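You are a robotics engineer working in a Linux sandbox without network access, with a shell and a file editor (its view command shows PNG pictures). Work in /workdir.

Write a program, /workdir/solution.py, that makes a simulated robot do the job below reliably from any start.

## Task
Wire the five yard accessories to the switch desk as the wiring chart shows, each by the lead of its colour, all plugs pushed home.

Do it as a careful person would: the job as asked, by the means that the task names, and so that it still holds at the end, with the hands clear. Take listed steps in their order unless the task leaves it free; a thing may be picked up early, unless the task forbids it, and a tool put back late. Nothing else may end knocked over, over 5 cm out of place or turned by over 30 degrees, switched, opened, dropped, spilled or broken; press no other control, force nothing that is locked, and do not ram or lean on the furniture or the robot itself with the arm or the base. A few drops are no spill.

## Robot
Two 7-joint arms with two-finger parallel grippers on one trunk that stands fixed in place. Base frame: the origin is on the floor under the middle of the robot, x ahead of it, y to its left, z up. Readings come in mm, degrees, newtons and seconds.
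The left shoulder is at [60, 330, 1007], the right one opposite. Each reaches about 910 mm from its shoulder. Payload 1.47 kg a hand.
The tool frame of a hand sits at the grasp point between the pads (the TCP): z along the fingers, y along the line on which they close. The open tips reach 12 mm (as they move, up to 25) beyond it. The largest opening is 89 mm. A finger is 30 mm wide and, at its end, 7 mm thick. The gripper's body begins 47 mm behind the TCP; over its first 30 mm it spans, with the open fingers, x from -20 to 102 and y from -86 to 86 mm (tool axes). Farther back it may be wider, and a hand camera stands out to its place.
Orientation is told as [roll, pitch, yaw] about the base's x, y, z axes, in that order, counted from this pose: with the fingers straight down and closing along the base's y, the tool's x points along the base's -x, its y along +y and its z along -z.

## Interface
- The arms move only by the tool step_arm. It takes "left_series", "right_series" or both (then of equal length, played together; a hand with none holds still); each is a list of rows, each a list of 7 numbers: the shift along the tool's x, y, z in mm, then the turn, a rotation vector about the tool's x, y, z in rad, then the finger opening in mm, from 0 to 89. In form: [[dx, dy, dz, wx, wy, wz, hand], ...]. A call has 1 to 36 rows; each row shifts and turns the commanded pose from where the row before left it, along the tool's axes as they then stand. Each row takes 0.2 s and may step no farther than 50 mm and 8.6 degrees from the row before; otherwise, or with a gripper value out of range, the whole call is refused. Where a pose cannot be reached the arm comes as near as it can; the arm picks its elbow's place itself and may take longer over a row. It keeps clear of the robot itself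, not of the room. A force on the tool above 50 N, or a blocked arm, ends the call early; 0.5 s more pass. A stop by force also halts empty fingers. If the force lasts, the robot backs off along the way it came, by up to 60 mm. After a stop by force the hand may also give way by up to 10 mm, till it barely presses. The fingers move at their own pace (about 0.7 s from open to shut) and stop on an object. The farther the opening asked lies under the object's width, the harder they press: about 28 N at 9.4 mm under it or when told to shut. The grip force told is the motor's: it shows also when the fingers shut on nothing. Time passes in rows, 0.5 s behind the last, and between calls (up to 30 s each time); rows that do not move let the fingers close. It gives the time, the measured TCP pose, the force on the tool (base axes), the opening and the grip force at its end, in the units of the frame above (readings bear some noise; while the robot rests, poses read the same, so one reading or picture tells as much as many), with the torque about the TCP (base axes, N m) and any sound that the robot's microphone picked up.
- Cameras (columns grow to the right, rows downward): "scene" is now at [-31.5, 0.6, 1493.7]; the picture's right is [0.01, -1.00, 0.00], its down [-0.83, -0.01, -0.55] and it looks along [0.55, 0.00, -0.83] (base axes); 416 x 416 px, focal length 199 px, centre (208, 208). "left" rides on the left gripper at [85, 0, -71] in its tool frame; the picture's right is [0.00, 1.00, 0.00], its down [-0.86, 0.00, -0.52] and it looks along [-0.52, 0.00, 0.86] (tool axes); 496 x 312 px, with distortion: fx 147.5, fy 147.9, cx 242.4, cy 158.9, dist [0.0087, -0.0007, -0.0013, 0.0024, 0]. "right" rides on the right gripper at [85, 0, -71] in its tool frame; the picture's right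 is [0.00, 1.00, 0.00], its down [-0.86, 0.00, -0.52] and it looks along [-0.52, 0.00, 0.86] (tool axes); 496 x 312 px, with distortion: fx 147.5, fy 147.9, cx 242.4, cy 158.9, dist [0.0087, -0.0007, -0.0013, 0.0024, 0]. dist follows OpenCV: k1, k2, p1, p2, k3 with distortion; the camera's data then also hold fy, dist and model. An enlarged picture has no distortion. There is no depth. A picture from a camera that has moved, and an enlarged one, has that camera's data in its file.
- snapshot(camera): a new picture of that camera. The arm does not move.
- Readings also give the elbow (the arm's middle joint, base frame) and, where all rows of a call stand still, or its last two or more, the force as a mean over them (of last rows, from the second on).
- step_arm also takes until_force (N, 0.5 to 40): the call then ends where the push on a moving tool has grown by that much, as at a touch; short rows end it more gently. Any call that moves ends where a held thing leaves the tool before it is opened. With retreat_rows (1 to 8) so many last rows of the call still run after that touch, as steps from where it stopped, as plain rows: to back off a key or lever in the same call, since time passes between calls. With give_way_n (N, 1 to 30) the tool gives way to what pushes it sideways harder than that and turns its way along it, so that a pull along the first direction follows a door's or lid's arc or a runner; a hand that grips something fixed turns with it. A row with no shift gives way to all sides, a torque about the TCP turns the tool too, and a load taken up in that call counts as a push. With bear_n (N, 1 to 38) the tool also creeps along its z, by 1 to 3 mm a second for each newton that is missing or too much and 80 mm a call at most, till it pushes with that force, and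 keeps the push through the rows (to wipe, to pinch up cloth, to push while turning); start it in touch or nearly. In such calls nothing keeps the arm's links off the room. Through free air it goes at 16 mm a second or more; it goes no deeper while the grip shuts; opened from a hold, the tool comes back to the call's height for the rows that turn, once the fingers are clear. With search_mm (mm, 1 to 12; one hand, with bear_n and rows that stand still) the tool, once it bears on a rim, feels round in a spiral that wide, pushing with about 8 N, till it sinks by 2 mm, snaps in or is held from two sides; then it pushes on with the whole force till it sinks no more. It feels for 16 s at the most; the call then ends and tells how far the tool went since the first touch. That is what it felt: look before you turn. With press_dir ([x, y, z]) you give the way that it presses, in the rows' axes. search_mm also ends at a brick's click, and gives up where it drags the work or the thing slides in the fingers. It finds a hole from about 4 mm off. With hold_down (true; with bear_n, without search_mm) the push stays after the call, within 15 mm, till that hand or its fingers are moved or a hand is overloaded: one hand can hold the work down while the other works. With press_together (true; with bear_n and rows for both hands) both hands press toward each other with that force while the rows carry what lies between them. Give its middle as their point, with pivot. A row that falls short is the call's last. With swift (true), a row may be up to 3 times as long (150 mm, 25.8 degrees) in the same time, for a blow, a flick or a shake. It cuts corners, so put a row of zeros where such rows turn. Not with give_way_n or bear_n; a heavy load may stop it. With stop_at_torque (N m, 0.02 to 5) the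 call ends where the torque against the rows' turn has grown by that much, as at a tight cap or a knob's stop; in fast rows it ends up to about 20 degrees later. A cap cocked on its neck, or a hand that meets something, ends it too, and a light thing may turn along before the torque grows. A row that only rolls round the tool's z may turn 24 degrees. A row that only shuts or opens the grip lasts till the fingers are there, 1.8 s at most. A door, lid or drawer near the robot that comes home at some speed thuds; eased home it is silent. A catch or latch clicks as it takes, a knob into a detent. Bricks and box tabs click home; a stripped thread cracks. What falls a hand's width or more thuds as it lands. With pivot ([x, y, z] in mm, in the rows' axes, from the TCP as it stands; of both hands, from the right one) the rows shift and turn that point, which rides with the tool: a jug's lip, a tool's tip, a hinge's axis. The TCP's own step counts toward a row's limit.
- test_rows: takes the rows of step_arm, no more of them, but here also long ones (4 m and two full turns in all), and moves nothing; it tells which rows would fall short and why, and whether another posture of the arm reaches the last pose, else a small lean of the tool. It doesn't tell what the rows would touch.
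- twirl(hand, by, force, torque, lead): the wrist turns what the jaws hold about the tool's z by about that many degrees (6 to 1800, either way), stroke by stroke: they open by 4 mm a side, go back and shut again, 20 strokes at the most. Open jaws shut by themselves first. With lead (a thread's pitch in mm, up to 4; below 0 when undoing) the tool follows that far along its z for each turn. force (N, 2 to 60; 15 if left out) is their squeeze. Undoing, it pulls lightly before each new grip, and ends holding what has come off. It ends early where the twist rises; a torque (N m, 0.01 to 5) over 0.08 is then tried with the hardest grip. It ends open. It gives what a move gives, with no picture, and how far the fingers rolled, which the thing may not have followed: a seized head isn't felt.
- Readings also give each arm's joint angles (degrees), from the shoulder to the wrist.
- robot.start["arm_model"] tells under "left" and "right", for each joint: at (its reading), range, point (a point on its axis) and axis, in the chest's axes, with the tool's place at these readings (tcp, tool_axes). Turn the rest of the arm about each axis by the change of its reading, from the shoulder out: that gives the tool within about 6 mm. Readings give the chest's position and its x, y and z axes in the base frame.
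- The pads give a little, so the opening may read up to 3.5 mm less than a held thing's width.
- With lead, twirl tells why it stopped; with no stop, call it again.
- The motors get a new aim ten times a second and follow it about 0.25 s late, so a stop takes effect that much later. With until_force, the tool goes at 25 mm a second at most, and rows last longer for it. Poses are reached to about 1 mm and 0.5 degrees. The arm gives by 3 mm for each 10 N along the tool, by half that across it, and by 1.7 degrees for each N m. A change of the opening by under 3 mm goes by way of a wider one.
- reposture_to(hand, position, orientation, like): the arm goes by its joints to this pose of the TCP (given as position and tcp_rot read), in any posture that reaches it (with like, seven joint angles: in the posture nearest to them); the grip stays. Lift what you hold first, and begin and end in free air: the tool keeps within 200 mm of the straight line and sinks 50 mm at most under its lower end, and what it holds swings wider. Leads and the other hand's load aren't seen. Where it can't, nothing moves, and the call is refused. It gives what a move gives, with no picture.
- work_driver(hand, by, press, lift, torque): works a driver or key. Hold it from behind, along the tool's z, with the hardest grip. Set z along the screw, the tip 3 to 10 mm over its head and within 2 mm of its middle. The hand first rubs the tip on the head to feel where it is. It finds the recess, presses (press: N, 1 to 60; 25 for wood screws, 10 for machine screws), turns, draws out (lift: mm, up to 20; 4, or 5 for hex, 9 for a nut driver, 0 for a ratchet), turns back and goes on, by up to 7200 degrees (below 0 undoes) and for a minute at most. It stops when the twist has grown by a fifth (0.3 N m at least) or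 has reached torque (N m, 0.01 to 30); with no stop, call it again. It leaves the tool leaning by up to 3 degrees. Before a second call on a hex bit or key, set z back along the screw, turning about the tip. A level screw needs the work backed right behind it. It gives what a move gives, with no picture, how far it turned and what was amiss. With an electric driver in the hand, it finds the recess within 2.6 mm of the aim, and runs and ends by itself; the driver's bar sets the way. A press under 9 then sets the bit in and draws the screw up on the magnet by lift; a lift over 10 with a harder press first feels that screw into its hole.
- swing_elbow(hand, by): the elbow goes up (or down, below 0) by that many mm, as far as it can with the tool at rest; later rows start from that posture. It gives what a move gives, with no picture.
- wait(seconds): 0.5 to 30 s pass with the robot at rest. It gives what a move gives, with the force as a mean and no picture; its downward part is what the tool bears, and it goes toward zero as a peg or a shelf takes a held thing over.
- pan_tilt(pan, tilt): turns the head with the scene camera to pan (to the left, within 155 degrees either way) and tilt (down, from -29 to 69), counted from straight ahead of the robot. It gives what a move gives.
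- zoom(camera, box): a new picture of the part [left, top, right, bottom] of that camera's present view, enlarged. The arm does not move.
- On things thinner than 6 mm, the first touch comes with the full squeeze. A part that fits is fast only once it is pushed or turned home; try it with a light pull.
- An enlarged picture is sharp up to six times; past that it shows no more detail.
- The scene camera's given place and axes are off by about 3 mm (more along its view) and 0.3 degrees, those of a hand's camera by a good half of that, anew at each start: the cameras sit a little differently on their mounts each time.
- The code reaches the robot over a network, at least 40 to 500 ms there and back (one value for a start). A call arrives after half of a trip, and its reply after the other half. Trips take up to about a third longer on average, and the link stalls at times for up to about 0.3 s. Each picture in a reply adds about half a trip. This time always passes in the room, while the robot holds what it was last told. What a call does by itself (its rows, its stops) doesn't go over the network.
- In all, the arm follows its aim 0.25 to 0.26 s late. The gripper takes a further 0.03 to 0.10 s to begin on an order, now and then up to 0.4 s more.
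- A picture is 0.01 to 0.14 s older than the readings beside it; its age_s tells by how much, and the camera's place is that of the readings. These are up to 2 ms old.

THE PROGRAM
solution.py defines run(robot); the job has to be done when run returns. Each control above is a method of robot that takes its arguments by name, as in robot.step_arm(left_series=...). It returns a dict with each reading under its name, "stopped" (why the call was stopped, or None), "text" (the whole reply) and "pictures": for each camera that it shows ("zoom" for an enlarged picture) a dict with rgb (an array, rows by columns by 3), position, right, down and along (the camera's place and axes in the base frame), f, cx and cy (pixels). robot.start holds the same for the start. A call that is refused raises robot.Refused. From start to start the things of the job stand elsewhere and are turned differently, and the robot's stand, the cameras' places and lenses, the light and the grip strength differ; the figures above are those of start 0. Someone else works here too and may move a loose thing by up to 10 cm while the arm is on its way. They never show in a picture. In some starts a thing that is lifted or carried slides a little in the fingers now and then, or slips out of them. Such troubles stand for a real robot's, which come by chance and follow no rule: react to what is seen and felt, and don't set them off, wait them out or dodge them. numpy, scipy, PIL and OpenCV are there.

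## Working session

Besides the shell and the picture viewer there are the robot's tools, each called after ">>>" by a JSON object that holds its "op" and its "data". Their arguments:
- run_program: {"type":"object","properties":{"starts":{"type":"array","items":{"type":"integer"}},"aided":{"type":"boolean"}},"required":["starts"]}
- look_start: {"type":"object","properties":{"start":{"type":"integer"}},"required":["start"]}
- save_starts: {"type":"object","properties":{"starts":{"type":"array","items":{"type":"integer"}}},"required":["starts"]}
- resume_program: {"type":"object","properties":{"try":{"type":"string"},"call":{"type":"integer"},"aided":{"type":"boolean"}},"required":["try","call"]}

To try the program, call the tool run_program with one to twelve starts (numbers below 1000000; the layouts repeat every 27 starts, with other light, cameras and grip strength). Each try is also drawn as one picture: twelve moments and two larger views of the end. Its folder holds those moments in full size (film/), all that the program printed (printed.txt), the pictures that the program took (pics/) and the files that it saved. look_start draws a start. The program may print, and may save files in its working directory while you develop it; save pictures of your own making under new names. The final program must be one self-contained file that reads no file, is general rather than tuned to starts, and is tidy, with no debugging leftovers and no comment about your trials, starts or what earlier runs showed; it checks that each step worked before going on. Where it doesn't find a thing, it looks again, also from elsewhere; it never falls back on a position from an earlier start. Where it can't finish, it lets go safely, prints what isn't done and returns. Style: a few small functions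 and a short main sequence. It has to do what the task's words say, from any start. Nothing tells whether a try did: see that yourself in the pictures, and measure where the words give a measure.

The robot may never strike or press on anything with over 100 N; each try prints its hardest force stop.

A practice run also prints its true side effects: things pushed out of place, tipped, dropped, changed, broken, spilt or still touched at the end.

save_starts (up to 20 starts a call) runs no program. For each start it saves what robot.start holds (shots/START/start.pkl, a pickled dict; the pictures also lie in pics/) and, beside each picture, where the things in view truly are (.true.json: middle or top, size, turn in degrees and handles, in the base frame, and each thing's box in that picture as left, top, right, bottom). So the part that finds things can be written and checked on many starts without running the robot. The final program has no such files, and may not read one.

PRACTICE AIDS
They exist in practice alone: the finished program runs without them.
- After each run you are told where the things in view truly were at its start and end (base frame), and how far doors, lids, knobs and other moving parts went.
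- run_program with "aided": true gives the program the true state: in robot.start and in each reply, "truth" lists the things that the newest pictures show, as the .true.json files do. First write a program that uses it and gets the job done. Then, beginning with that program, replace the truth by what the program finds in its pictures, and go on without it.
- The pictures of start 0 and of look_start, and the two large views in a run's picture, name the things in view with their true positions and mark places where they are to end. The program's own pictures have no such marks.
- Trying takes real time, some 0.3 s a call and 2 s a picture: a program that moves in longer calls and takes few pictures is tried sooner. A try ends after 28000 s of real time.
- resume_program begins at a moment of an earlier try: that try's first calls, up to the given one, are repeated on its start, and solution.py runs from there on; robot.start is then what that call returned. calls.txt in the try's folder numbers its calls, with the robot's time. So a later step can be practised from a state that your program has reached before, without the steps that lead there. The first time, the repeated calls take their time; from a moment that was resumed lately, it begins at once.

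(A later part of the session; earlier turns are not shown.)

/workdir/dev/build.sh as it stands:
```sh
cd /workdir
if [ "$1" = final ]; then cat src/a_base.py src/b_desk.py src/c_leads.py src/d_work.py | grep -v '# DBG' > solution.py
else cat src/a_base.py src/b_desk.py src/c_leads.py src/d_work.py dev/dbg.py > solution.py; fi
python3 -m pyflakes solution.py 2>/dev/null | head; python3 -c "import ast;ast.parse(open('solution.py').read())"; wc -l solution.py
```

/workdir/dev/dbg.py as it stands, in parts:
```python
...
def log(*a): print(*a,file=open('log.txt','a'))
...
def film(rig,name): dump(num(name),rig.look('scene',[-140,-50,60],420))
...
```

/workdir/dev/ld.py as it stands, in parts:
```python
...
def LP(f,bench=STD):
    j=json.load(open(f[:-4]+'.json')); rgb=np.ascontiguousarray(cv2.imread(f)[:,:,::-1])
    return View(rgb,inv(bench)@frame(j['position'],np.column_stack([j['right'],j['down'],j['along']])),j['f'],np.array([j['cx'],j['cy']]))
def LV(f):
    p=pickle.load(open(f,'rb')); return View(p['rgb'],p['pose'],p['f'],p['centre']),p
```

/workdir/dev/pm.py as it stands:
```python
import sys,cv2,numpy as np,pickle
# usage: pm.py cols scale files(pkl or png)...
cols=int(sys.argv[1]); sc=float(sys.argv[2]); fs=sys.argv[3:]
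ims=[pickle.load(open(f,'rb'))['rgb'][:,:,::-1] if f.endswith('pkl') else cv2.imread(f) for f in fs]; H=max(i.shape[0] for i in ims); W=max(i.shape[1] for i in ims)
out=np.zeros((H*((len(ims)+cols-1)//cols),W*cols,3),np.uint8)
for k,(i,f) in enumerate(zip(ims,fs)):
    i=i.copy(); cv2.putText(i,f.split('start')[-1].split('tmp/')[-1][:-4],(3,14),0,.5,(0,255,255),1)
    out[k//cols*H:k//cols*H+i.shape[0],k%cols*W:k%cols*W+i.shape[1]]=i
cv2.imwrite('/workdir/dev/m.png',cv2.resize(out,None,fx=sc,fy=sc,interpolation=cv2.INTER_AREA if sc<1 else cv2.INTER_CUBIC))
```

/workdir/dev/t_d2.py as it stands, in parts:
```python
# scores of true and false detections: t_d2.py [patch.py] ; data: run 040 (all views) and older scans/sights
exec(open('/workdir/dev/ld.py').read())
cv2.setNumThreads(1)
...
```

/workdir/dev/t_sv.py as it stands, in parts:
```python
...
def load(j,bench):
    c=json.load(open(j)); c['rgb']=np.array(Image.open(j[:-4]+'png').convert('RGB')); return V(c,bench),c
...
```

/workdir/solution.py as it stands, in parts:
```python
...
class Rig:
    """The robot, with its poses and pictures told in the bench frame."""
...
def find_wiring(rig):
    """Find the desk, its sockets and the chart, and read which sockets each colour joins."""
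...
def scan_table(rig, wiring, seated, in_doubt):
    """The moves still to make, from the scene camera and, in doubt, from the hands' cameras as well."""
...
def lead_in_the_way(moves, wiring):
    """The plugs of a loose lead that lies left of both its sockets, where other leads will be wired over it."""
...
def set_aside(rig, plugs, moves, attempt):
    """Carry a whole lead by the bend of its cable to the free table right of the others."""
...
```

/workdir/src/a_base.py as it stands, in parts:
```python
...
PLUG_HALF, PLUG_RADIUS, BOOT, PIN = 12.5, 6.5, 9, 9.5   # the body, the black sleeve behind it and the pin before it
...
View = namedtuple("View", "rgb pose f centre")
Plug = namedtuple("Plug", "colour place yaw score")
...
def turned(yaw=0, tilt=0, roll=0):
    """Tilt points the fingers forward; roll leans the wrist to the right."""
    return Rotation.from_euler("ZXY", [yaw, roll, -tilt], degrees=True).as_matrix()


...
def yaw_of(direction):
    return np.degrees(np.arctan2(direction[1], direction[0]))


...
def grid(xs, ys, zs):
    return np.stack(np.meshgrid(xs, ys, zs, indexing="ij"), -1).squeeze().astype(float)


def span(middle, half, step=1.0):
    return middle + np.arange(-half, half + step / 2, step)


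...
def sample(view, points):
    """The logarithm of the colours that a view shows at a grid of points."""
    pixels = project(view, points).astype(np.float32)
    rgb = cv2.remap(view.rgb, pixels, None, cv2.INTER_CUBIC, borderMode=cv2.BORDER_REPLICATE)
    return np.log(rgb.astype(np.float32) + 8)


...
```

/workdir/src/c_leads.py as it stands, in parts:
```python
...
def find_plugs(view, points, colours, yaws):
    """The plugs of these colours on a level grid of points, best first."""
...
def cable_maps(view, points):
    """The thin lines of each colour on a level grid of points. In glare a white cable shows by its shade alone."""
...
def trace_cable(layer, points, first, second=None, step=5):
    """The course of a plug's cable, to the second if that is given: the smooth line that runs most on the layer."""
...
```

View /workdir/dev/m.png

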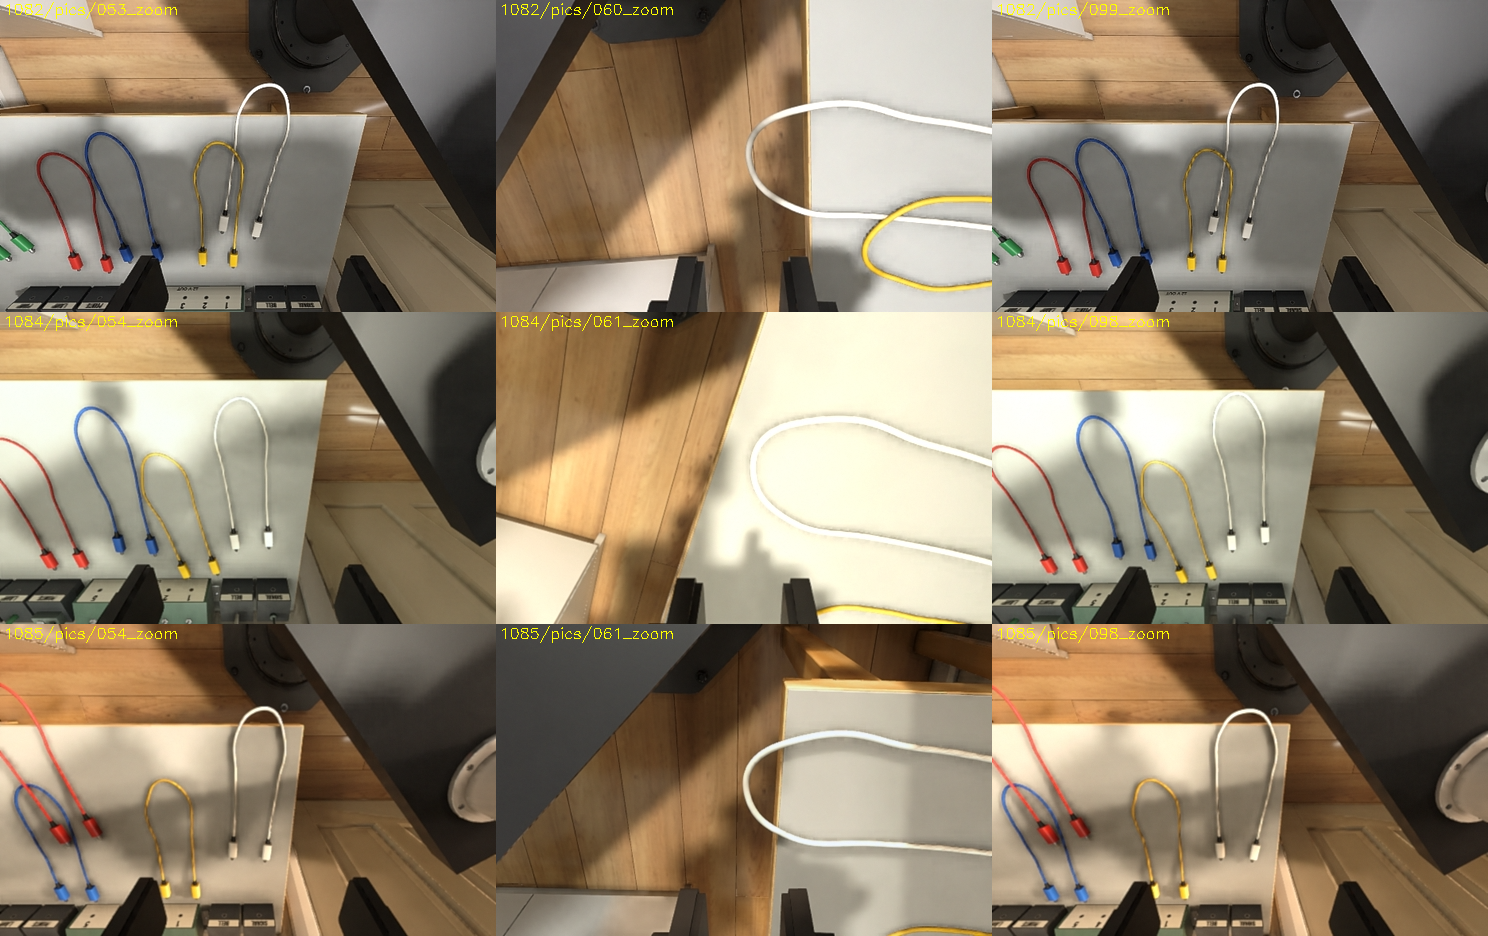

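```bash
cd /workdir && cat dev/x9.py; cat dev/dbg.py; cat dev/x6.py
```

```text
def run(robot):
    rig=Rig(robot); wiring=find_wiring(rig)
    for k in range(1,4):
        moves=scan_table(rig,wiring,{},False); lead=lead_in_the_way(moves,wiring)
        if not lead: break
        try: set_aside(rig,lead,moves,k)
        except Trouble as t: log('TROUBLE',t)
        clear_hands(rig)
    film(rig,'end')

import pickle, glob
np.set_printoptions(suppress=True,precision=1,linewidth=200)
def log(*a): print(*a,file=open('log.txt','a'))
def dump(name,view,**extra):
    pickle.dump(dict(view._asdict(),**extra),open(name+'.pkl','wb'))
def ypr(T):
    y,r,t=Rotation.from_matrix(T[:3,:3]@FINGERS_DOWN).as_euler('ZXY',degrees=True); return np.array([y,-t,r])
CALLS=[0]
def trace_call(rig,control,args):
    CALLS[0]+=1; s=rig.state
    h=next((h for h in HANDS if h+'_series' in args or args.get('hand')==h),None)
    if h is None or control=='test_rows': return
    extra=[l for l in s['text'].split('\n') if not l.startswith(('left_','right_','chest','head','t:')) and 'joints allow' not in l]
    el=(inv(rig.bench)@[*s[h+'_elbow'],1])[:3]
    print(CALLS[0],round(s['t'],1),control,h,rig.pose(h)[:3,3],ypr(rig.pose(h)),'F',rig.bench[:3,:3].T@s[h+'_ft_force'],'gap',s[h+'_finger_gap'],'J',np.round(s[h+'_joint angles']),'el',el.round(),s['stopped'],extra,file=open('moves.txt','a'))
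    if 'leant' in s['text'] or 'passed its limit' in s['text'] or 'blocked' in s['text']: log('  CONTACT',CALLS[0],extra)
    if any(w in s['text'] for w in('pop','thud','click')): log('  HEARD',round(s['t']),extra)
def true_plugs(rig):
    T=rig.state.get('truth')
    if not T: return []
    T=T['things'] if isinstance(T,dict) else T; yb=np.degrees(np.arctan2(rig.bench[1,0],rig.bench[0,0]))
    return [(t['name'].split()[0],(inv(rig.bench)@[*t['centre'],1])[:3],(t['yaw']-yb)%180-90,t.get('tilt',90)) for t in T if t['name'].endswith('plug')]
def nearest(rig,colour,place):
    return min((t for t in true_plugs(rig) if t[0]==colour),key=lambda t:norm(t[1]-place),default=None)
def num(p): return f"{p}{len(glob.glob(p+'*.pkl')):02}"
def dump_scan(rig,view,y): dump(num('scan'),view,y=y,truth=true_plugs(rig),t=rig.state['t'])
def check_scan(rig,views,moves):
    o=[]; n=num('scan')
    for v,y,_ in views: dump_scan(rig,v,y)
    for p,y in moves:
        t=nearest(rig,p.colour,p.place); e=''
        if t and (norm(t[1]-p.place)>14 or abs((p.yaw-t[2]+90)%180-90)>15): e=f' BAD{t[1:]}'
        o.append(f"{p.colour[0]}({p.place[0]:.0f},{p.place[1]:.0f},{p.yaw:.0f}|{p.score:.1f}){e}")
    log(f"{n} t={rig.state['t']:.0f}",' '.join(o))
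def dump_sight(rig,view,plug,found):
    n=num('sight'); dump(n,view,plug=tuple(plug),truth=true_plugs(rig)); t=nearest(rig,plug.colour,plug.place)
    f=[p for p in found if norm(p.place-plug.place)<22][:1]
    log(' ',n,*[f"off {p.place-plug.place} {p.yaw-plug.yaw:.0f} score {p.score:.2f}"+(f" err {p.place-t[1]} {(p.yaw-t[2]+90)%180-90:.0f} tilt {t[3]}" if t else '') for p in f])
def note_hold(rig,hand,plug,hold): log('  hold',hold[:3,3],rig.opening(hand))
def note_pre(rig,hand,home):
    T=rig.pose(hand); v=rig.look(hand,(T@[-12,0,22,1])[:3],45); ts=[t for t in true_plugs(rig)]
    t=min(ts,key=lambda t:norm(t[1]-(T@[-10,0,22,1])[:3]),default=None); n=num('pre'); dump(n,v,tcp=T,home=home,truth=t)
    log(' ',n,T[:3,3]-home[:3,3],ypr(T),t)
def film(rig,name): dump(num(name),rig.look('scene',[-140,-50,60],420))
def final(rig,wiring,seated):
    film(rig,'end'); ts=true_plugs(rig); bad=[]
    for c,ys in wiring.items():
        for y in ys:
            if not any(t[0]==c and norm(t[1]-[-12.5,y,28])<3.6 for t in ts): bad.append((c,round(y),nearest(rig,c,np.array([-12.5,y,28]))))
    log('RESULT t',round(rig.state['t']),'seated',len(seated),'bad',bad if ts else '?')
def test_rig(robot,bench):
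    robot.start={**robot.start,'pictures':{c:robot.snapshot(camera=c)['pictures'][c] for c in ('left','right','scene')}}
    rig=Rig(robot); rig.bench=bench; rig.postures=working_postures(bench); return rig
WIRING=dict(red=[76,-152],yellow=[212,38],green=[0,-212],blue=[152,-38],white=[-76,-272])
def run(robot):
    rig=test_rig(robot,frame([597.5,123.7,740],turned(45))); seated={y:Seat(seated_plug(c,y),None) for c,ys in WIRING.items() for y in ys if y not in (-272,)}
    (plug,y),=scan_table(rig,WIRING,seated)
    wire_plug(rig,plug,y,seated); clear_hands(rig); final(rig,WIRING,seated)
```

```bash
cd /workdir && cat > dev/x10.py <<'E'
def run(robot):
    rig=Rig(robot); wiring=find_wiring(rig)
    moves=scan_table(rig,wiring,{},False); lead=lead_in_the_way(moves,wiring)
    try: set_aside(rig,lead,moves,1)
    except Trouble as t: log('TROUBLE',t); film(rig,'fail')
E
bash dev/build.sh; cat dev/x10.py >> solution.py
```

```text
1118 solution.py
```

>>> {"op": "run_program", "data": {"starts": [1084,1085,1082], "aided": true}}

```text
start 1084: the program ran to its end; ended at 98 s after 54 calls; force stops 0; side effects: none; picture: runs/044_start1084/film.png
truly, at the start (base frame, mm): red lead middle [578.0, -82.0, 743.0]; red plug middle [635.0, 17.0, 746.0], turned 137.0 degrees; red plug middle [673.0, -19.0, 746.0], turned 137.0 degrees; yellow lead middle [454.0, 73.0, 743.0]; yellow plug middle [493.0, 180.0, 746.0], turned 147.0 degrees; yellow plug middle [535.0, 151.0, 746.0], turned 148.0 degrees; green lead middle [644.0, -203.0, 743.0]; green plug middle [717.0, -116.0, 746.0], turned 127.0 degrees; green plug middle [749.0, -157.0, 746.0], turned 127.0 degrees; blue lead middle [469.0, -15.0, 743.0]; blue plug middle [530.0, 84.0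, 746.0], turned 137.0 degrees; blue plug middle [563.0, 46.0, 746.0], turned 130.0 degrees; white lead middle [340.0, 101.0, 743.0]; white plug middle [391.0, 203.0, 746.0], turned 140.0 degrees; white plug middle [431.0, 170.0, 746.0], turned 140.0 degrees; door lever middle [361.0, 519.0, 1021.0], turned to -0.0 degrees (shut 0.0, open 40.0)
truly, at the end (base frame, mm): red lead middle [578.0, -82.0, 743.0]; red plug middle [635.0, 17.0, 746.0], turned 137.0 degrees; red plug middle [673.0, -19.0, 746.0], turned 137.0 degrees; yellow lead middle [454.0, 73.0, 743.0]; yellow plug middle [493.0, 180.0, 746.0], turned 147.0 degrees; yellow plug middle [535.0, 151.0, 746.0], turned 148.0 degrees; green lead middle [644.0, -203.0, 743.0]; green plug middle [717.0, -116.0, 746.0], turned 127.0 degrees; green plug middle [749.0, -157.0, 746.0], turned 127.0 degrees; blue lead middle [469.0, -15.0, 743.0]; blue plug middle [530.0, 84.0, 746.0], turned 137.0 degrees; blue plug middle [563.0, 46.0, 746.0], turned 130.0 degrees; white lead middle [337.0, 98.0, 743.0]; white plug middle [385.0, 197.0, 746.0], turned 139.0 degrees; white plug middle [431.0, 170.0, 746.0], turned 140.0 degrees; door lever middle [361.0, 519.0, 1021.0], turned to -0.0 degrees (shut 0.0, open 40.0)
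truly, parts that move: door lever turns from 0 (shut) to 40 (open) degrees: -0 at the start, -0 to -0 on the way, -0 at the end

start 1085: the program ran to its end; ended at 116 s after 53 calls; force stops 0; side effects: white lead is still touched; picture: runs/044_start1085/film.png
truly, at the start (base frame, mm): red lead middle [467.0, -120.0, 742.0]; red plug middle [505.0, -13.0, 746.0], turned 147.0 degrees; red plug middle [549.0, -41.0, 746.0], turned 147.0 degrees; yellow lead middle [434.0, 74.0, 743.0]; yellow plug middle [497.0, 169.0, 746.0], turned 133.0 degrees; yellow plug middle [533.0, 131.0, 746.0], turned 133.0 degrees; green lead middle [633.0, -219.0, 743.0]; green plug middle [676.0, -113.0, 746.0], turned 144.0 degrees; green plug middle [719.0, -143.0, 746.0], turned 144.0 degrees; blue lead middle [566.0, -49.0, 743.0]; blue plug middle [628.0, 46.0, 746.0], turned 133.0 degrees; blue plug middle [664.0, 8.0, 746.0], turned 133.0 degrees; white lead middle [287.0, 104.0, 743.0]; white plug middle [355.0, 195.0, 746.0], turned 130.0 degrees; white plug middle [389.0, 155.0, 746.0], turned 130.0 degrees; door lever middle [361.0, 519.0, 1021.0], turned to -0.0 degrees (shut 0.0, open 40.0)
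truly, at the end (base frame, mm): red lead middle [467.0, -120.0, 742.0]; red plug middle [505.0, -13.0, 746.0], turned 147.0 degrees; red plug middle [549.0, -41.0, 746.0], turned 147.0 degrees; yellow lead middle [434.0, 74.0, 743.0]; yellow plug middle [497.0, 169.0, 746.0], turned 133.0 degrees; yellow plug middle [533.0, 131.0, 746.0], turned 133.0 degrees; green lead middle [633.0, -219.0, 743.0]; green plug middle [676.0, -113.0, 746.0], turned 144.0 degrees; green plug middle [719.0, -143.0, 746.0], turned 144.0 degrees; blue lead middle [566.0, -49.0, 743.0]; blue plug middle [628.0, 46.0, 746.0], turned 133.0 degrees; blue plug middle [664.0, 8.0, 746.0], turned 133.0 degrees; white lead middle [283.0, 103.0, 743.0]; white plug middle [348.0, 190.0, 746.0], turned 129.0 degrees; white plug middle [389.0, 156.0, 746.0], turned 129.0 degrees; door lever middle [361.0, 519.0, 1021.0], turned to -0.0 degrees (shut 0.0, open 40.0)
truly, parts that move: door lever turns from 0 (shut) to 40 (open) degrees: -0 at the start, -0 to -0 on the way, -0 at the end

start 1082: the program ran to its end; ended at 123 s after 60 calls; force stops 0; side effects: none; picture: runs/044_start1082/film.png
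truly, at the start (base frame, mm): red lead middle [576.0, -101.0, 743.0]; red plug middle [646.0, -12.0, 746.0], turned 129.0 degrees; red plug middle [679.0, -52.0, 746.0], turned 129.0 degrees; yellow lead middle [416.0, 44.0, 743.0]; yellow plug middle [484.0, 135.0, 746.0], turned 130.0 degrees; yellow plug middle [517.0, 95.0, 746.0], turned 130.0 degrees; green lead middle [677.0, -241.0, 743.0]; green plug middle [699.0, -129.0, 746.0], turned 156.0 degrees; green plug middle [747.0, -151.0, 746.0], turned 156.0 degrees; blue lead middle [506.0, -62.0, 743.0]; blue plug middle [564.0, 36.0, 746.0], turned 137.0 degrees; blue plug middle [601.0, 0.0, 746.0], turned 137.0 degrees; white lead middle [333.0, 37.0, 742.0]; white plug middle [412.0, 119.0, 746.0], turned 123.0 degrees; white plug middle [440.0, 75.0, 746.0], turned 124.0 degrees; door lever middle [361.0, 519.0, 1021.0], turned to -0.0 degrees (shut 0.0, open 40.0)
truly, at the end (base frame, mm): red lead middle [576.0, -101.0, 743.0]; red plug middle [646.0, -12.0, 746.0], turned 129.0 degrees; red plug middle [679.0, -52.0, 746.0], turned 129.0 degrees; yellow lead middle [410.0, 37.0, 743.0]; yellow plug middle [467.0, 126.0, 746.0], turned 127.0 degrees; yellow plug middle [517.0, 95.0, 746.0], turned 130.0 degrees; green lead middle [681.0, -242.0, 743.0]; green plug middle [699.0, -129.0, 746.0], turned 156.0 degrees; green plug middle [748.0, -152.0, 746.0], turned 166.0 degrees; blue lead middle [507.0, -63.0, 743.0]; blue plug middle [564.0, 36.0, 746.0], turned 137.0 degrees; blue plug middle [601.0, 0.0, 746.0], turned 137.0 degrees; white lead middle [781.0, -350.0, 743.0]; white plug middle [755.0, -248.0, 746.0], turned 167.0 degrees; white plug middle [790.0, -234.0, 746.0], turned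 -164.0 degrees; door lever middle [361.0, 519.0, 1021.0], turned to -0.0 degrees (shut 0.0, open 40.0)
truly, parts that move: door lever turns from 0 (shut) to 40 (open) degrees: -0 at the start, -0 to -0 on the way, -0 at the end
```

```bash
cd /workdir && for d in runs/044*; do grep -E "aside|bend|pinch|TROUBLE" $d/log.txt; tail -5 $d/moves.txt | cut -c1-330; done
```

```text
aside 0 [-324.5  141.3    0. ] [-95.  -0.   0.]
  bend 0.27 [12.  0.  0.]
  pinch [-311.5  141.3   17.2] 1.8
54 103.5 step_arm right [-246.9  124.5  256.4] [-94.8   0.3  -0.2] F [ 0.5  1.1 -0.5] gap 1.8 J [ 21.  -4.  32. 116.   2.  68. -79.] el [-666.   78.  563.] None []
55 111.4 step_arm right [-131.6 -393.   254.6] [-45.   14.9   0.5] F [-0.6 -0.1 -1. ] gap 1.8 J [  -1.   45.   16.   53.  -14.   69. -168.] el [-521. -103.  438.] None []
58 120.3 step_arm right [-250.5 -520.9   38.7] [-45.1   7.7  -0.2] F [-0.1  0.5  0.5] gap 1.8 J [ -22.   67.   31.   51.  -32.   60. -176.] el [-561. -194.  338.] None []
59 121.6 step_arm right [-249.5 -520.3   38.6] [-45.1   7.4  -0.2] F [ 0.3 -0.  -0.5] gap 21.8 J [ -21.   68.   31.   50.  -31.   61. -176.] el [-560. -191.  336.] None []
60 123.1 step_arm right [-253.6 -515.5   81.4] [-45.1   7.4  -0.2] F [-0.1  0.4  1. ] gap 21.8 J [ -24.   63.   35.   53.  -33.   64. -175.] el [-572. -191.  360.] None []
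aside 0 [-278.7  156.1    0. ] [-75.3  -0.    0. ]
  bend 0.51 [3. 5. 0.]
  pinch [-274.3  162.2   28. ] 0.0
TROUBLE no single cable is between the fingers
48 91.4 step_arm right [-276.8  153.5  136.4] [-75.3   0.    0.2] F [ 0.8 -0.1  0.2] gap 21.4 J [ 24.  -0.  33. 133.   0.  47. -92.] el [-648.   71.  563.] None []
50 93.2 step_arm right [-275.6  161.7   40.6] [-75.2  -0.    0.1] F [ 0.5 -0.2 -0.9] gap 21.4 J [ 28.  15.  30. 136. -14.  32. -81.] el [-577.   48.  540.] None []
51 94.0 step_arm right [-273.7  161.1   42.4] [-75.3   0.    0.2] F [-0.4  1.   0.3] gap 21.4 J [ 27.  15.  30. 136. -14.  32. -81.] el [-575.   47.  540.] None []
52 96.2 step_arm right [-273.5  162.7   27.9] [-75.3  -0.1   0.2] F [-1.1 -0.6  0.5] gap 21.4 J [ 28.  17.  29. 136. -17.  30. -79.] el [-566.   45.  531.] stopped in row 8 (right hand): the force on the tool changed by as much as was asked; the commanded pose now lies on the row's line, as far along as the tool got ["stopped in
53 97.8 step_arm right [-274.3  162.2   28. ] [-75.3   0.2  -0.2] F [-0.8  0.5 -0.1] gap 0.0 J [ 29.  17.  29. 135. -17.  31. -79.] el [-566.   45.  531.] None []
aside 0 [-307.8  205.8    0. ] [-76.  -0.   0.]
  bend 0.35 [-4.  5.  0.]
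  pinch [-311.6  212.8   25.3] 0.0
TROUBLE no single cable is between the fingers
47 105.1 step_arm right [-171.6 -102.3  200.8] [-70.2   0.2   0.3] F [-1.1  0.4 -0.2] gap 88.7 J [  11.   18.   20.  100.   -7.   63. -122.] el [-579.   -0.  534.] None []
48 107.9 step_arm right [-304.8  205.6  132.5] [-75.7   0.2  -0.1] F [-0.4 -0.4 -0.4] gap 21.6 J [ 28.  -2.  37. 135.   1.  46. -85.] el [-660.   80.  559.] None []
50 110.9 step_arm right [-308.8  211.2   43.1] [-76.2  -0.3  -0.1] F [-0.3  0.   0.1] gap 21.6 J [ 31.  12.  34. 139. -13.  31. -74.] el [-591.   61.  543.] None []
51 113.5 step_arm right [-311.4  212.7   25.3] [-76.2   0.1   0.1] F [-0.2  0.1  1.6] gap 21.6 J [ 33.  15.  32. 140. -18.  28. -70.] el [-575.   60.  536.] stopped in row 9 (right hand): the force on the tool changed by as much as was asked; the commanded pose now lies on the row's line, as far along as the tool got ["stopped i
52 115.0 step_arm right [-311.6  212.8   25.3] [-76.2   0.1   0.1] F [ 0.4 -0.  -0.4] gap 0.0 J [ 33.  15.  32. 140. -17.  28. -70.] el [-575.   60.  536.] None []
```

```bash
cd /workdir && cat dev/ld.py; ls runs/044_start1084; cat > /tmp/ov.py <<'E'
exec(open('/workdir/dev/ld.py').read())
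import sys
rows=[]
for d in sorted(glob.glob('/workdir/runs/044*')):
    o=pickle.load(open(d+'/over00.pkl','rb')); v=View(o['rgb'],o['pose'],o['f'],o['centre'])
    plugs=[Plug(*p) for p in o['plugs']]
    points=grid(span(-180,200),span(-50,380),2)
    m=cable_maps(v,points)['white']; c=trace_cable(m,points,*plugs)
    im=np.clip(np.exp(sample(v,points))-8,0,255).astype(np.uint8)
    mm=np.repeat((np.clip(m,0,1)*255).astype(np.uint8)[...,None],3,2)
    b=pickle.load(open(d+'/bend00.pkl','rb')); vb=View(b['rgb'],b['pose'],b['f'],b['centre'])
    imb=np.clip(np.exp(sample(vb,points))-8,0,255).astype(np.uint8)
    mb=np.repeat((np.clip(cable_maps(vb,points)['white'],0,1)*255).astype(np.uint8)[...,None],3,2)
    mid=c[len(c)//2]; i0,j0=int(mid[0]-points[0,0,0]),int(mid[1]-points[0,0,1])
    row=[]
    for I in (im,mm,imb,mb):
        I=cv2.resize(I,None,fx=2,fy=2,interpolation=cv2.INTER_CUBIC)
        for p in c: cv2.circle(I,(int(2*(p[1]-points[0,0,1])),int(2*(p[0]-points[0,0,0]))),1,(255,0,0),-1)
        row.append(I[max(0,2*(i0-40)):max(0,2*(i0-40))+420,2*(j0-80):2*(j0+80)])
    rows.append(np.hstack(row))
cv2.imwrite('/workdir/dev/m.png',np.vstack(rows)[:,:,::-1])
E
python3 /tmp/ov.py
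```

```text
import glob,sys,json,pickle
__name__='x'
exec(''.join(open('/workdir/src/'+f).read() for f in ('a_base.py','b_desk.py','c_leads.py')))
def log(*a): pass
np.set_printoptions(suppress=True,precision=2,linewidth=200)
STD=frame([597.5,123.7,740],turned(45))
def LP(f,bench=STD):
    j=json.load(open(f[:-4]+'.json')); rgb=np.ascontiguousarray(cv2.imread(f)[:,:,::-1])
    return View(rgb,inv(bench)@frame(j['position'],np.column_stack([j['right'],j['down'],j['along']])),j['f'],np.array([j['cx'],j['cy']]))
def LV(f):
    p=pickle.load(open(f,'rb')); return View(p['rgb'],p['pose'],p['f'],p['centre']),p
bend00.pkl
calls.txt
fail00.pkl
film
film.png
log.txt
moves.txt
over00.pkl
pics
printed.txt
scan00.pkl
scan01.pkl
solution.py
```

View /workdir/dev/m.png

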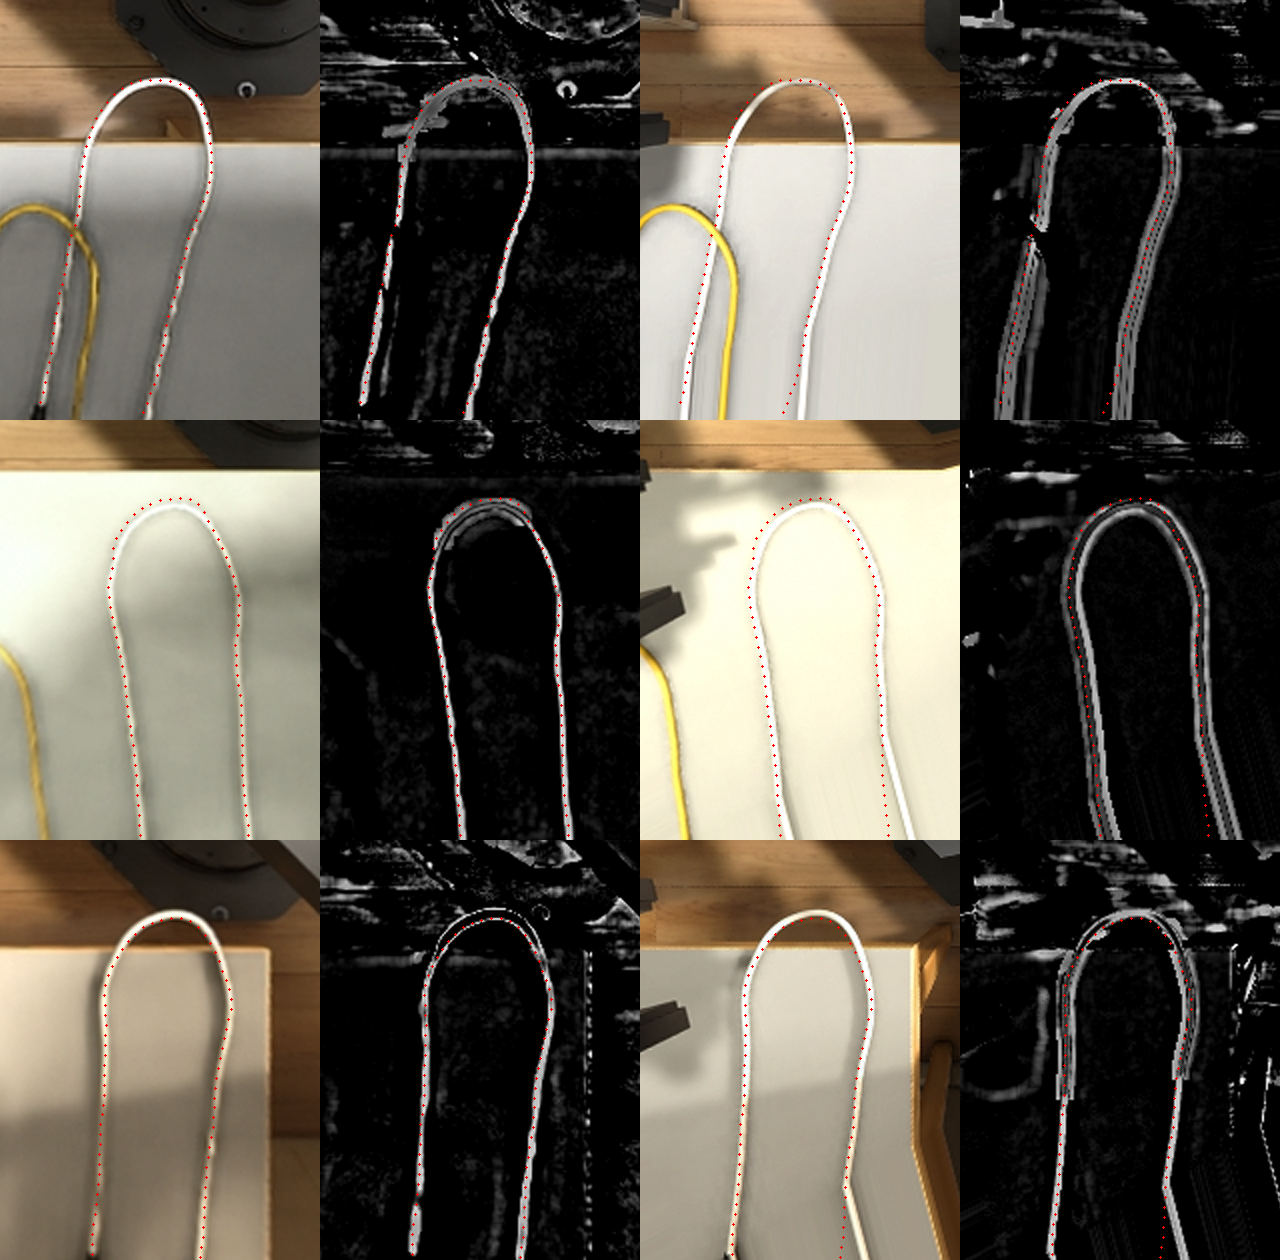

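```bash
cd /workdir && P=runs/043_start1082/pics; python3 dev/pm.py 5 0.75 $P/124_zoom.png $P/348_zoom.png $P/392_zoom.png $P/431_zoom.png $P/479_zoom.png $P/521_zoom.png $P/573_zoom.png $P/648_zoom.png $P/695_zoom.png $P/760_zoom.png $P/417_zoom.png $P/427_zoom.png $P/544_zoom.png $P/660_zoom.png $P/684_zoom.png $P/699_zoom.png $P/846_zoom.png $P/953_zoom.png $P/970_zoom.png $P/1046_zoom.png; grep -c . runs/043_start1082/printed.txt
```

```text
6
```

View /workdir/dev/m.png

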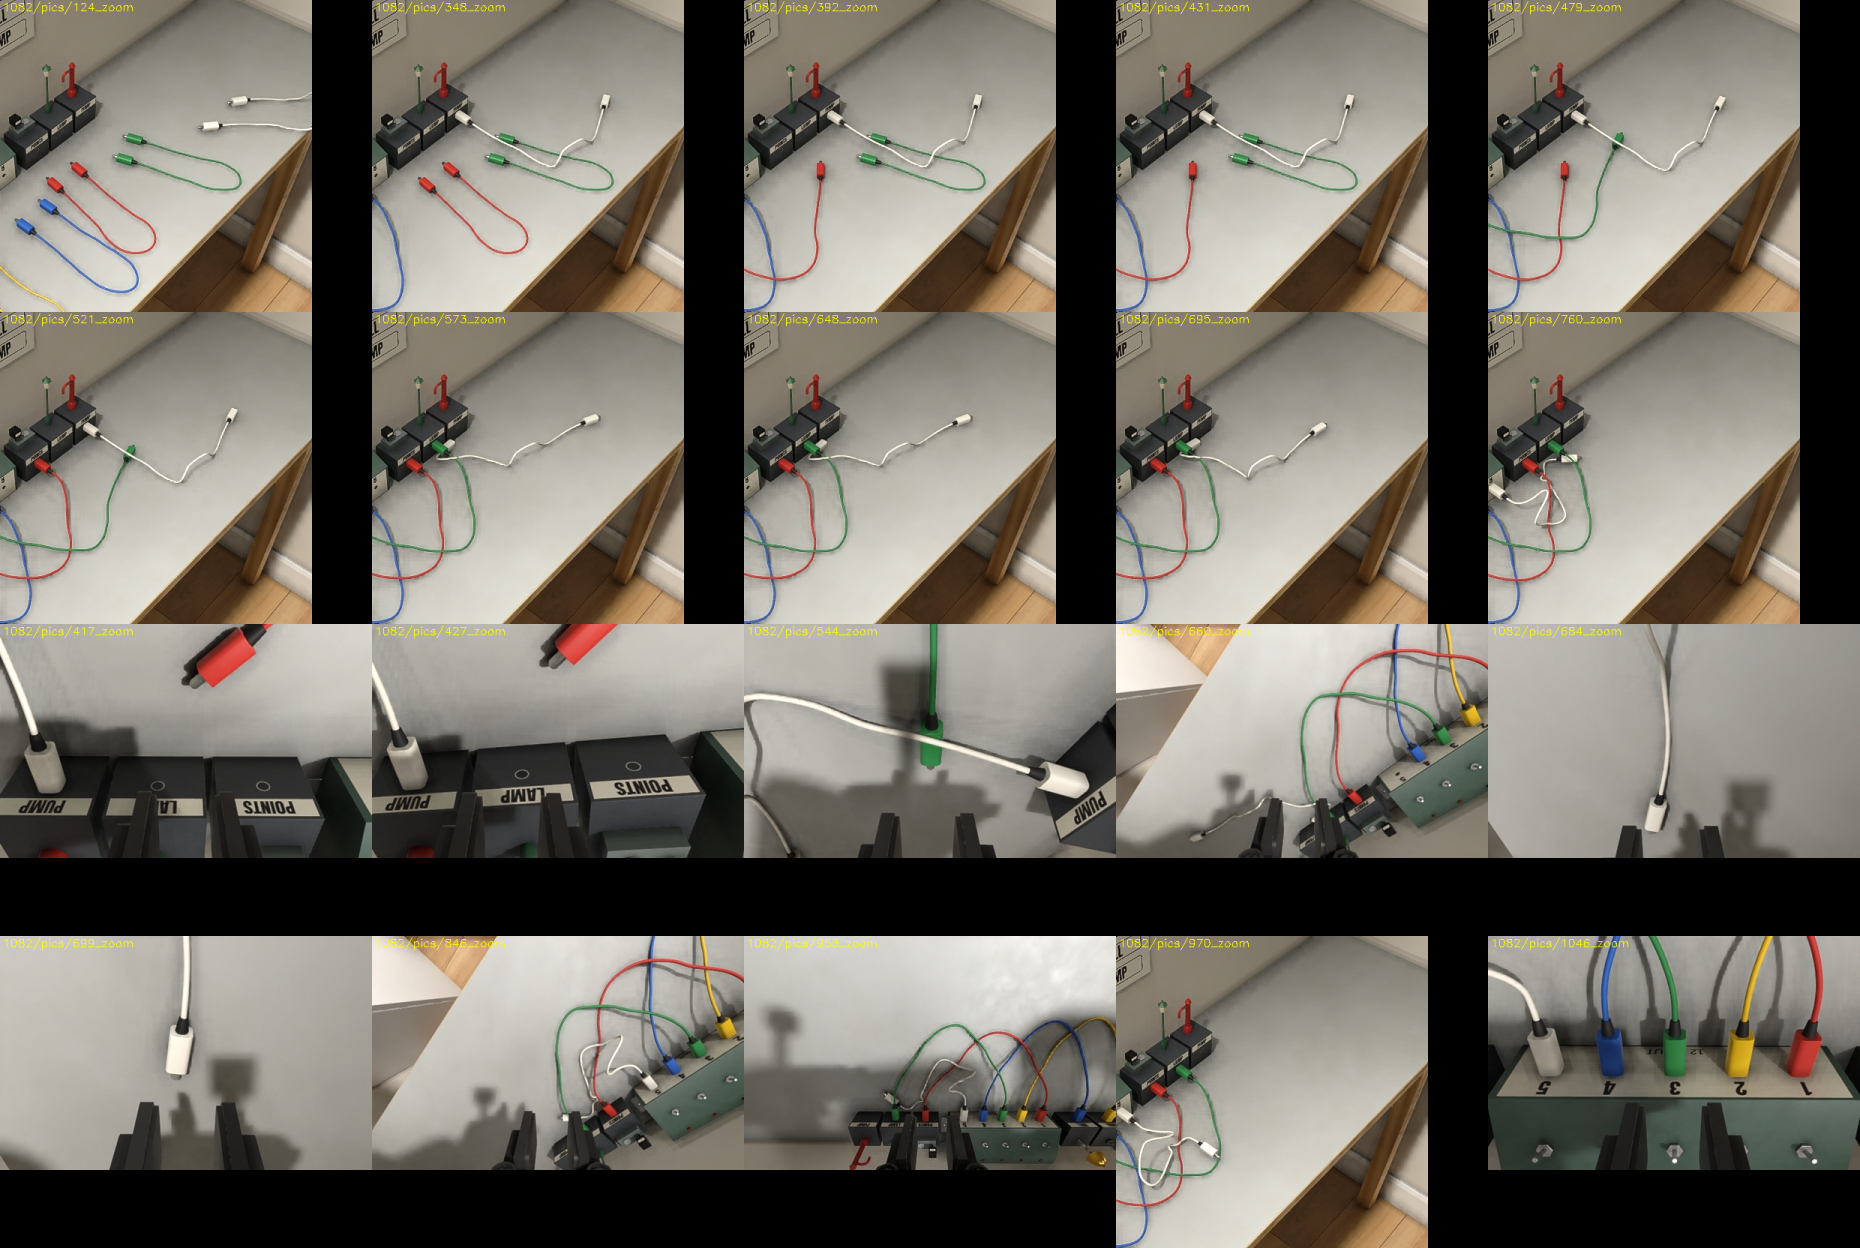

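```bash
cd /workdir && cat > /tmp/r1.py <<'E'
exec(open('/workdir/dev/ld.py').read())
def show(run,n,y,half,cols):
    v=LP(f'/workdir/runs/{run}/pics/{n:03}_zoom.png')
    f=find_plugs(v,grid(span(-150,180),span(y,half+30),PLUG_RADIUS),cols,range(-180,180,10))
    print(run,n,[(p.colour[0],*p.place[:2].round().astype(int).tolist(),int(p.yaw),round(float(p.score),2)) for p in f[:5]])
for n,y,h in ((243,90,200),(270,90,200),(274,170,120),(279,10,120),(283,-150,120),(317,90,200),(325,10,120),(466,90,200),(474,10,120),(479,-150,120)): show('043_start1085',n,y,h,['red'])
for n,y,h in ((124,-290,300),(141,-330,220),(167,-290,300),(300,-290,300),(316,-330,220),(348,-290,300)): show('043_start1082',n,y,h,['white'])
E
python3 /tmp/r1.py; P=runs/043_start1082/pics; python3 dev/pm.py 4 0.8 $P/124_zoom.png $P/167_zoom.png $P/211_zoom.png $P/254_zoom.png $P/300_zoom.png $P/141_zoom.png $P/316_zoom.png $P/327_zoom.png
```

```text
043_start1085 243 [('r', -96, -11, -20, 1.29), ('r', 7, 74, 0, 1.2), ('r', 22, -136, -140, 0.46), ('r', -4, -94, 140, 0.44), ('r', 23, -117, -40, 0.44)]
043_start1085 270 [('r', 7, 74, 0, 1.2), ('r', 22, -136, -140, 0.48), ('r', 9, -115, 150, 0.43), ('r', 1, 153, 100, 0.4), ('r', 10, 119, -70, 0.4)]
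043_start1085 274 [('r', 7, 70, 0, 0.94), ('r', -10, 30, 90, 0.41), ('r', -18, 42, 120, 0.4), ('r', -27, 27, -180, 0.39), ('r', 6, 100, 50, 0.38)]
043_start1085 279 [('r', 3, 86, 10, 1.0), ('r', -33, 81, -180, 0.39), ('r', -91, -24, -30, 0.39), ('r', 17, -112, -30, 0.39), ('r', -13, -95, 150, 0.39)]
043_start1085 283 [('r', -94, -26, -30, 1.15), ('r', -124, -5, 140, 0.7), ('r', 3, -188, 160, 0.52), ('r', 30, -201, -30, 0.51), ('r', 18, -112, -20, 0.46)]
043_start1085 317 [('r', 7, 74, 0, 1.21), ('r', 23, -135, -140, 0.48), ('r', 9, -115, 150, 0.42), ('r', -2, 152, 110, 0.39), ('r', 10, 119, -70, 0.38)]
043_start1085 325 [('r', 3, 86, 10, 0.92), ('r', -89, -26, -30, 0.39), ('r', -32, 81, -180, 0.36), ('r', -3, 127, -100, 0.36), ('r', 3, 158, -80, 0.35)]
043_start1085 466 [('r', 7, 74, 0, 1.2), ('r', 23, -135, -140, 0.45), ('r', 11, -112, 140, 0.42), ('r', -2, -95, 140, 0.38), ('r', -173, 50, 140, 0.38)]
043_start1085 474 [('r', 4, 83, 0, 0.99), ('r', -146, 117, 150, 0.4), ('r', -120, 99, -40, 0.38), ('r', 18, -112, -30, 0.37), ('r', -11, -95, 150, 0.37)]
043_start1085 479 [('r', -94, -26, -30, 0.96), ('r', -124, -5, 140, 0.65), ('r', 27, -199, -30, 0.49), ('r', -2, -182, 150, 0.49), ('r', 11, -191, 160, 0.46)]
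043_start1082 124 [('w', -167, -498, 50, 1.48), ('w', -168, -408, 50, 1.38), ('w', -329, -424, 110, 0.79), ('w', 3, -252, -70, 0.72), ('w', 29, -279, -110, 0.72)]
043_start1082 141 [('w', -168, -414, 50, 1.86), ('w', -95, -478, 120, 1.01), ('w', -168, -506, 50, 1.0), ('w', 30, -289, -90, 0.91), ('w', 30, -186, -90, 0.87)]
043_start1082 167 [('w', -167, -498, 50, 1.48), ('w', -168, -408, 50, 1.39), ('w', -329, -424, 110, 0.8), ('w', 30, -112, 30, 0.74), ('w', 27, -283, -110, 0.73)]
043_start1082 300 [('w', -167, -498, 50, 1.46), ('w', -168, -408, 50, 1.39), ('w', -329, -425, 110, 0.8), ('w', 29, -280, -110, 0.74), ('w', 28, -113, 20, 0.73)]
043_start1082 316 [('w', -169, -414, 50, 1.79), ('w', -169, -506, 50, 1.08), ('w', -91, -481, 120, 0.97), ('w', 29, -292, -100, 0.96), ('w', 29, -152, 100, 0.93)]
043_start1082 348 [('w', -1, -280, 0, 1.45), ('w', -160, -490, -70, 1.42), ('w', -329, -425, 110, 0.82), ('w', 30, -112, 30, 0.73), ('w', 29, -218, -110, 0.68)]
```

View /workdir/dev/m.png

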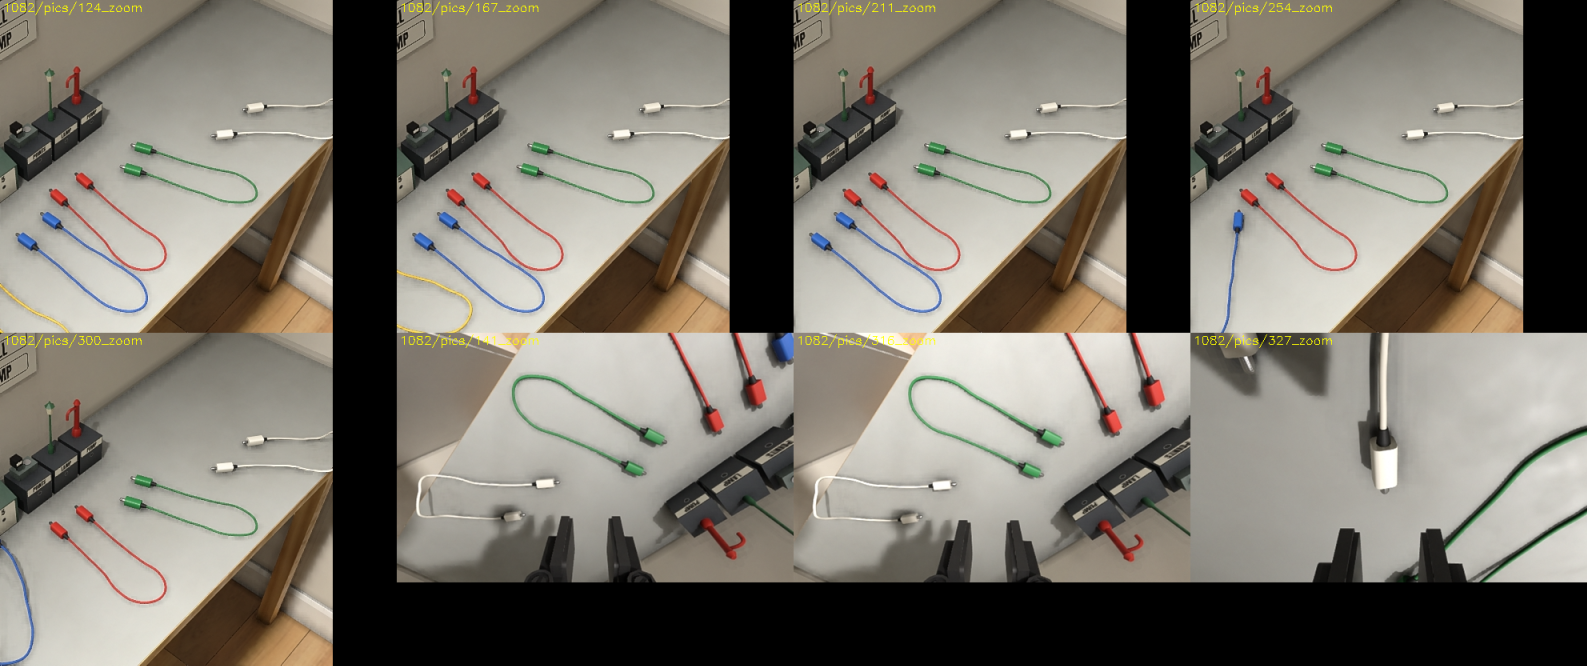

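```bash
cd /workdir && cat > /tmp/r2.py <<'E'
exec(open('/workdir/dev/ld.py').read())
for f in sorted(glob.glob('/workdir/runs/04[24]*/over00.pkl')):
    v,o=LV(f); plugs=[Plug(*p) for p in o['plugs']]
    points=grid(span(-180,200),span(-50,380),2)
    m=cable_maps(v,points)['white']; c=trace_cable(m,points,*plugs)
    fine=ndimage.zoom(c,(5,1),order=1); out=[]
    for off in (0,6):
      for gap,n in ((22,3),(32,3),(32,4),(36,5)):
        i=len(c)//2+off; yaw=yaw_of(c[i+2]-c[i-2]); mid=c[i-n:i+n+1].mean(0)
        l=abs((fine-mid)@turned(yaw)); d=np.maximum(l[:,0]-15,abs(l[:,1]-gap/2-3.5)-3.5).min()-1.6
        out.append(round(d,1))
    print(f[14:27],c[len(c)//2][:2].round(),out)
E
python3 /tmp/r2.py; ls runs/*/sight*.pkl | wc -l;  ls runs/*/bend*.pkl | wc -l
```

```text
042_start1099 [-315.   89.] [np.float64(1.5), np.float64(3.9), np.float64(4.4), np.float64(5.8), np.float64(3.2), np.float64(5.5), np.float64(6.1), np.float64(7.4)]
042_start122/ [-277.   60.] [np.float64(2.2), np.float64(4.6), np.float64(5.1), np.float64(6.0), np.float64(4.6), np.float64(7.3), np.float64(7.7), np.float64(9.3)]
042_start16/o [-252.  187.] [np.float64(1.3), np.float64(3.2), np.float64(3.8), np.float64(4.8), np.float64(4.2), np.float64(7.3), np.float64(7.6), np.float64(9.3)]
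042_start19/o [-319.   90.] [np.float64(1.7), np.float64(4.0), np.float64(4.2), np.float64(5.5), np.float64(3.0), np.float64(5.3), np.float64(6.0), np.float64(7.4)]
044_start1082 [-325.  141.] [np.float64(3.2), np.float64(5.2), np.float64(5.6), np.float64(6.5), np.float64(3.6), np.float64(6.0), np.float64(6.2), np.float64(7.5)]
044_start1084 [-279.  156.] [np.float64(2.5), np.float64(3.7), np.float64(3.9), np.float64(4.4), np.float64(3.4), np.float64(5.8), np.float64(6.4), np.float64(7.9)]
044_start1085 [-308.  206.] [np.float64(1.5), np.float64(3.3), np.float64(3.7), np.float64(4.6), np.float64(4.9), np.float64(7.9), np.float64(8.4), np.float64(10.0)]
570
32
```

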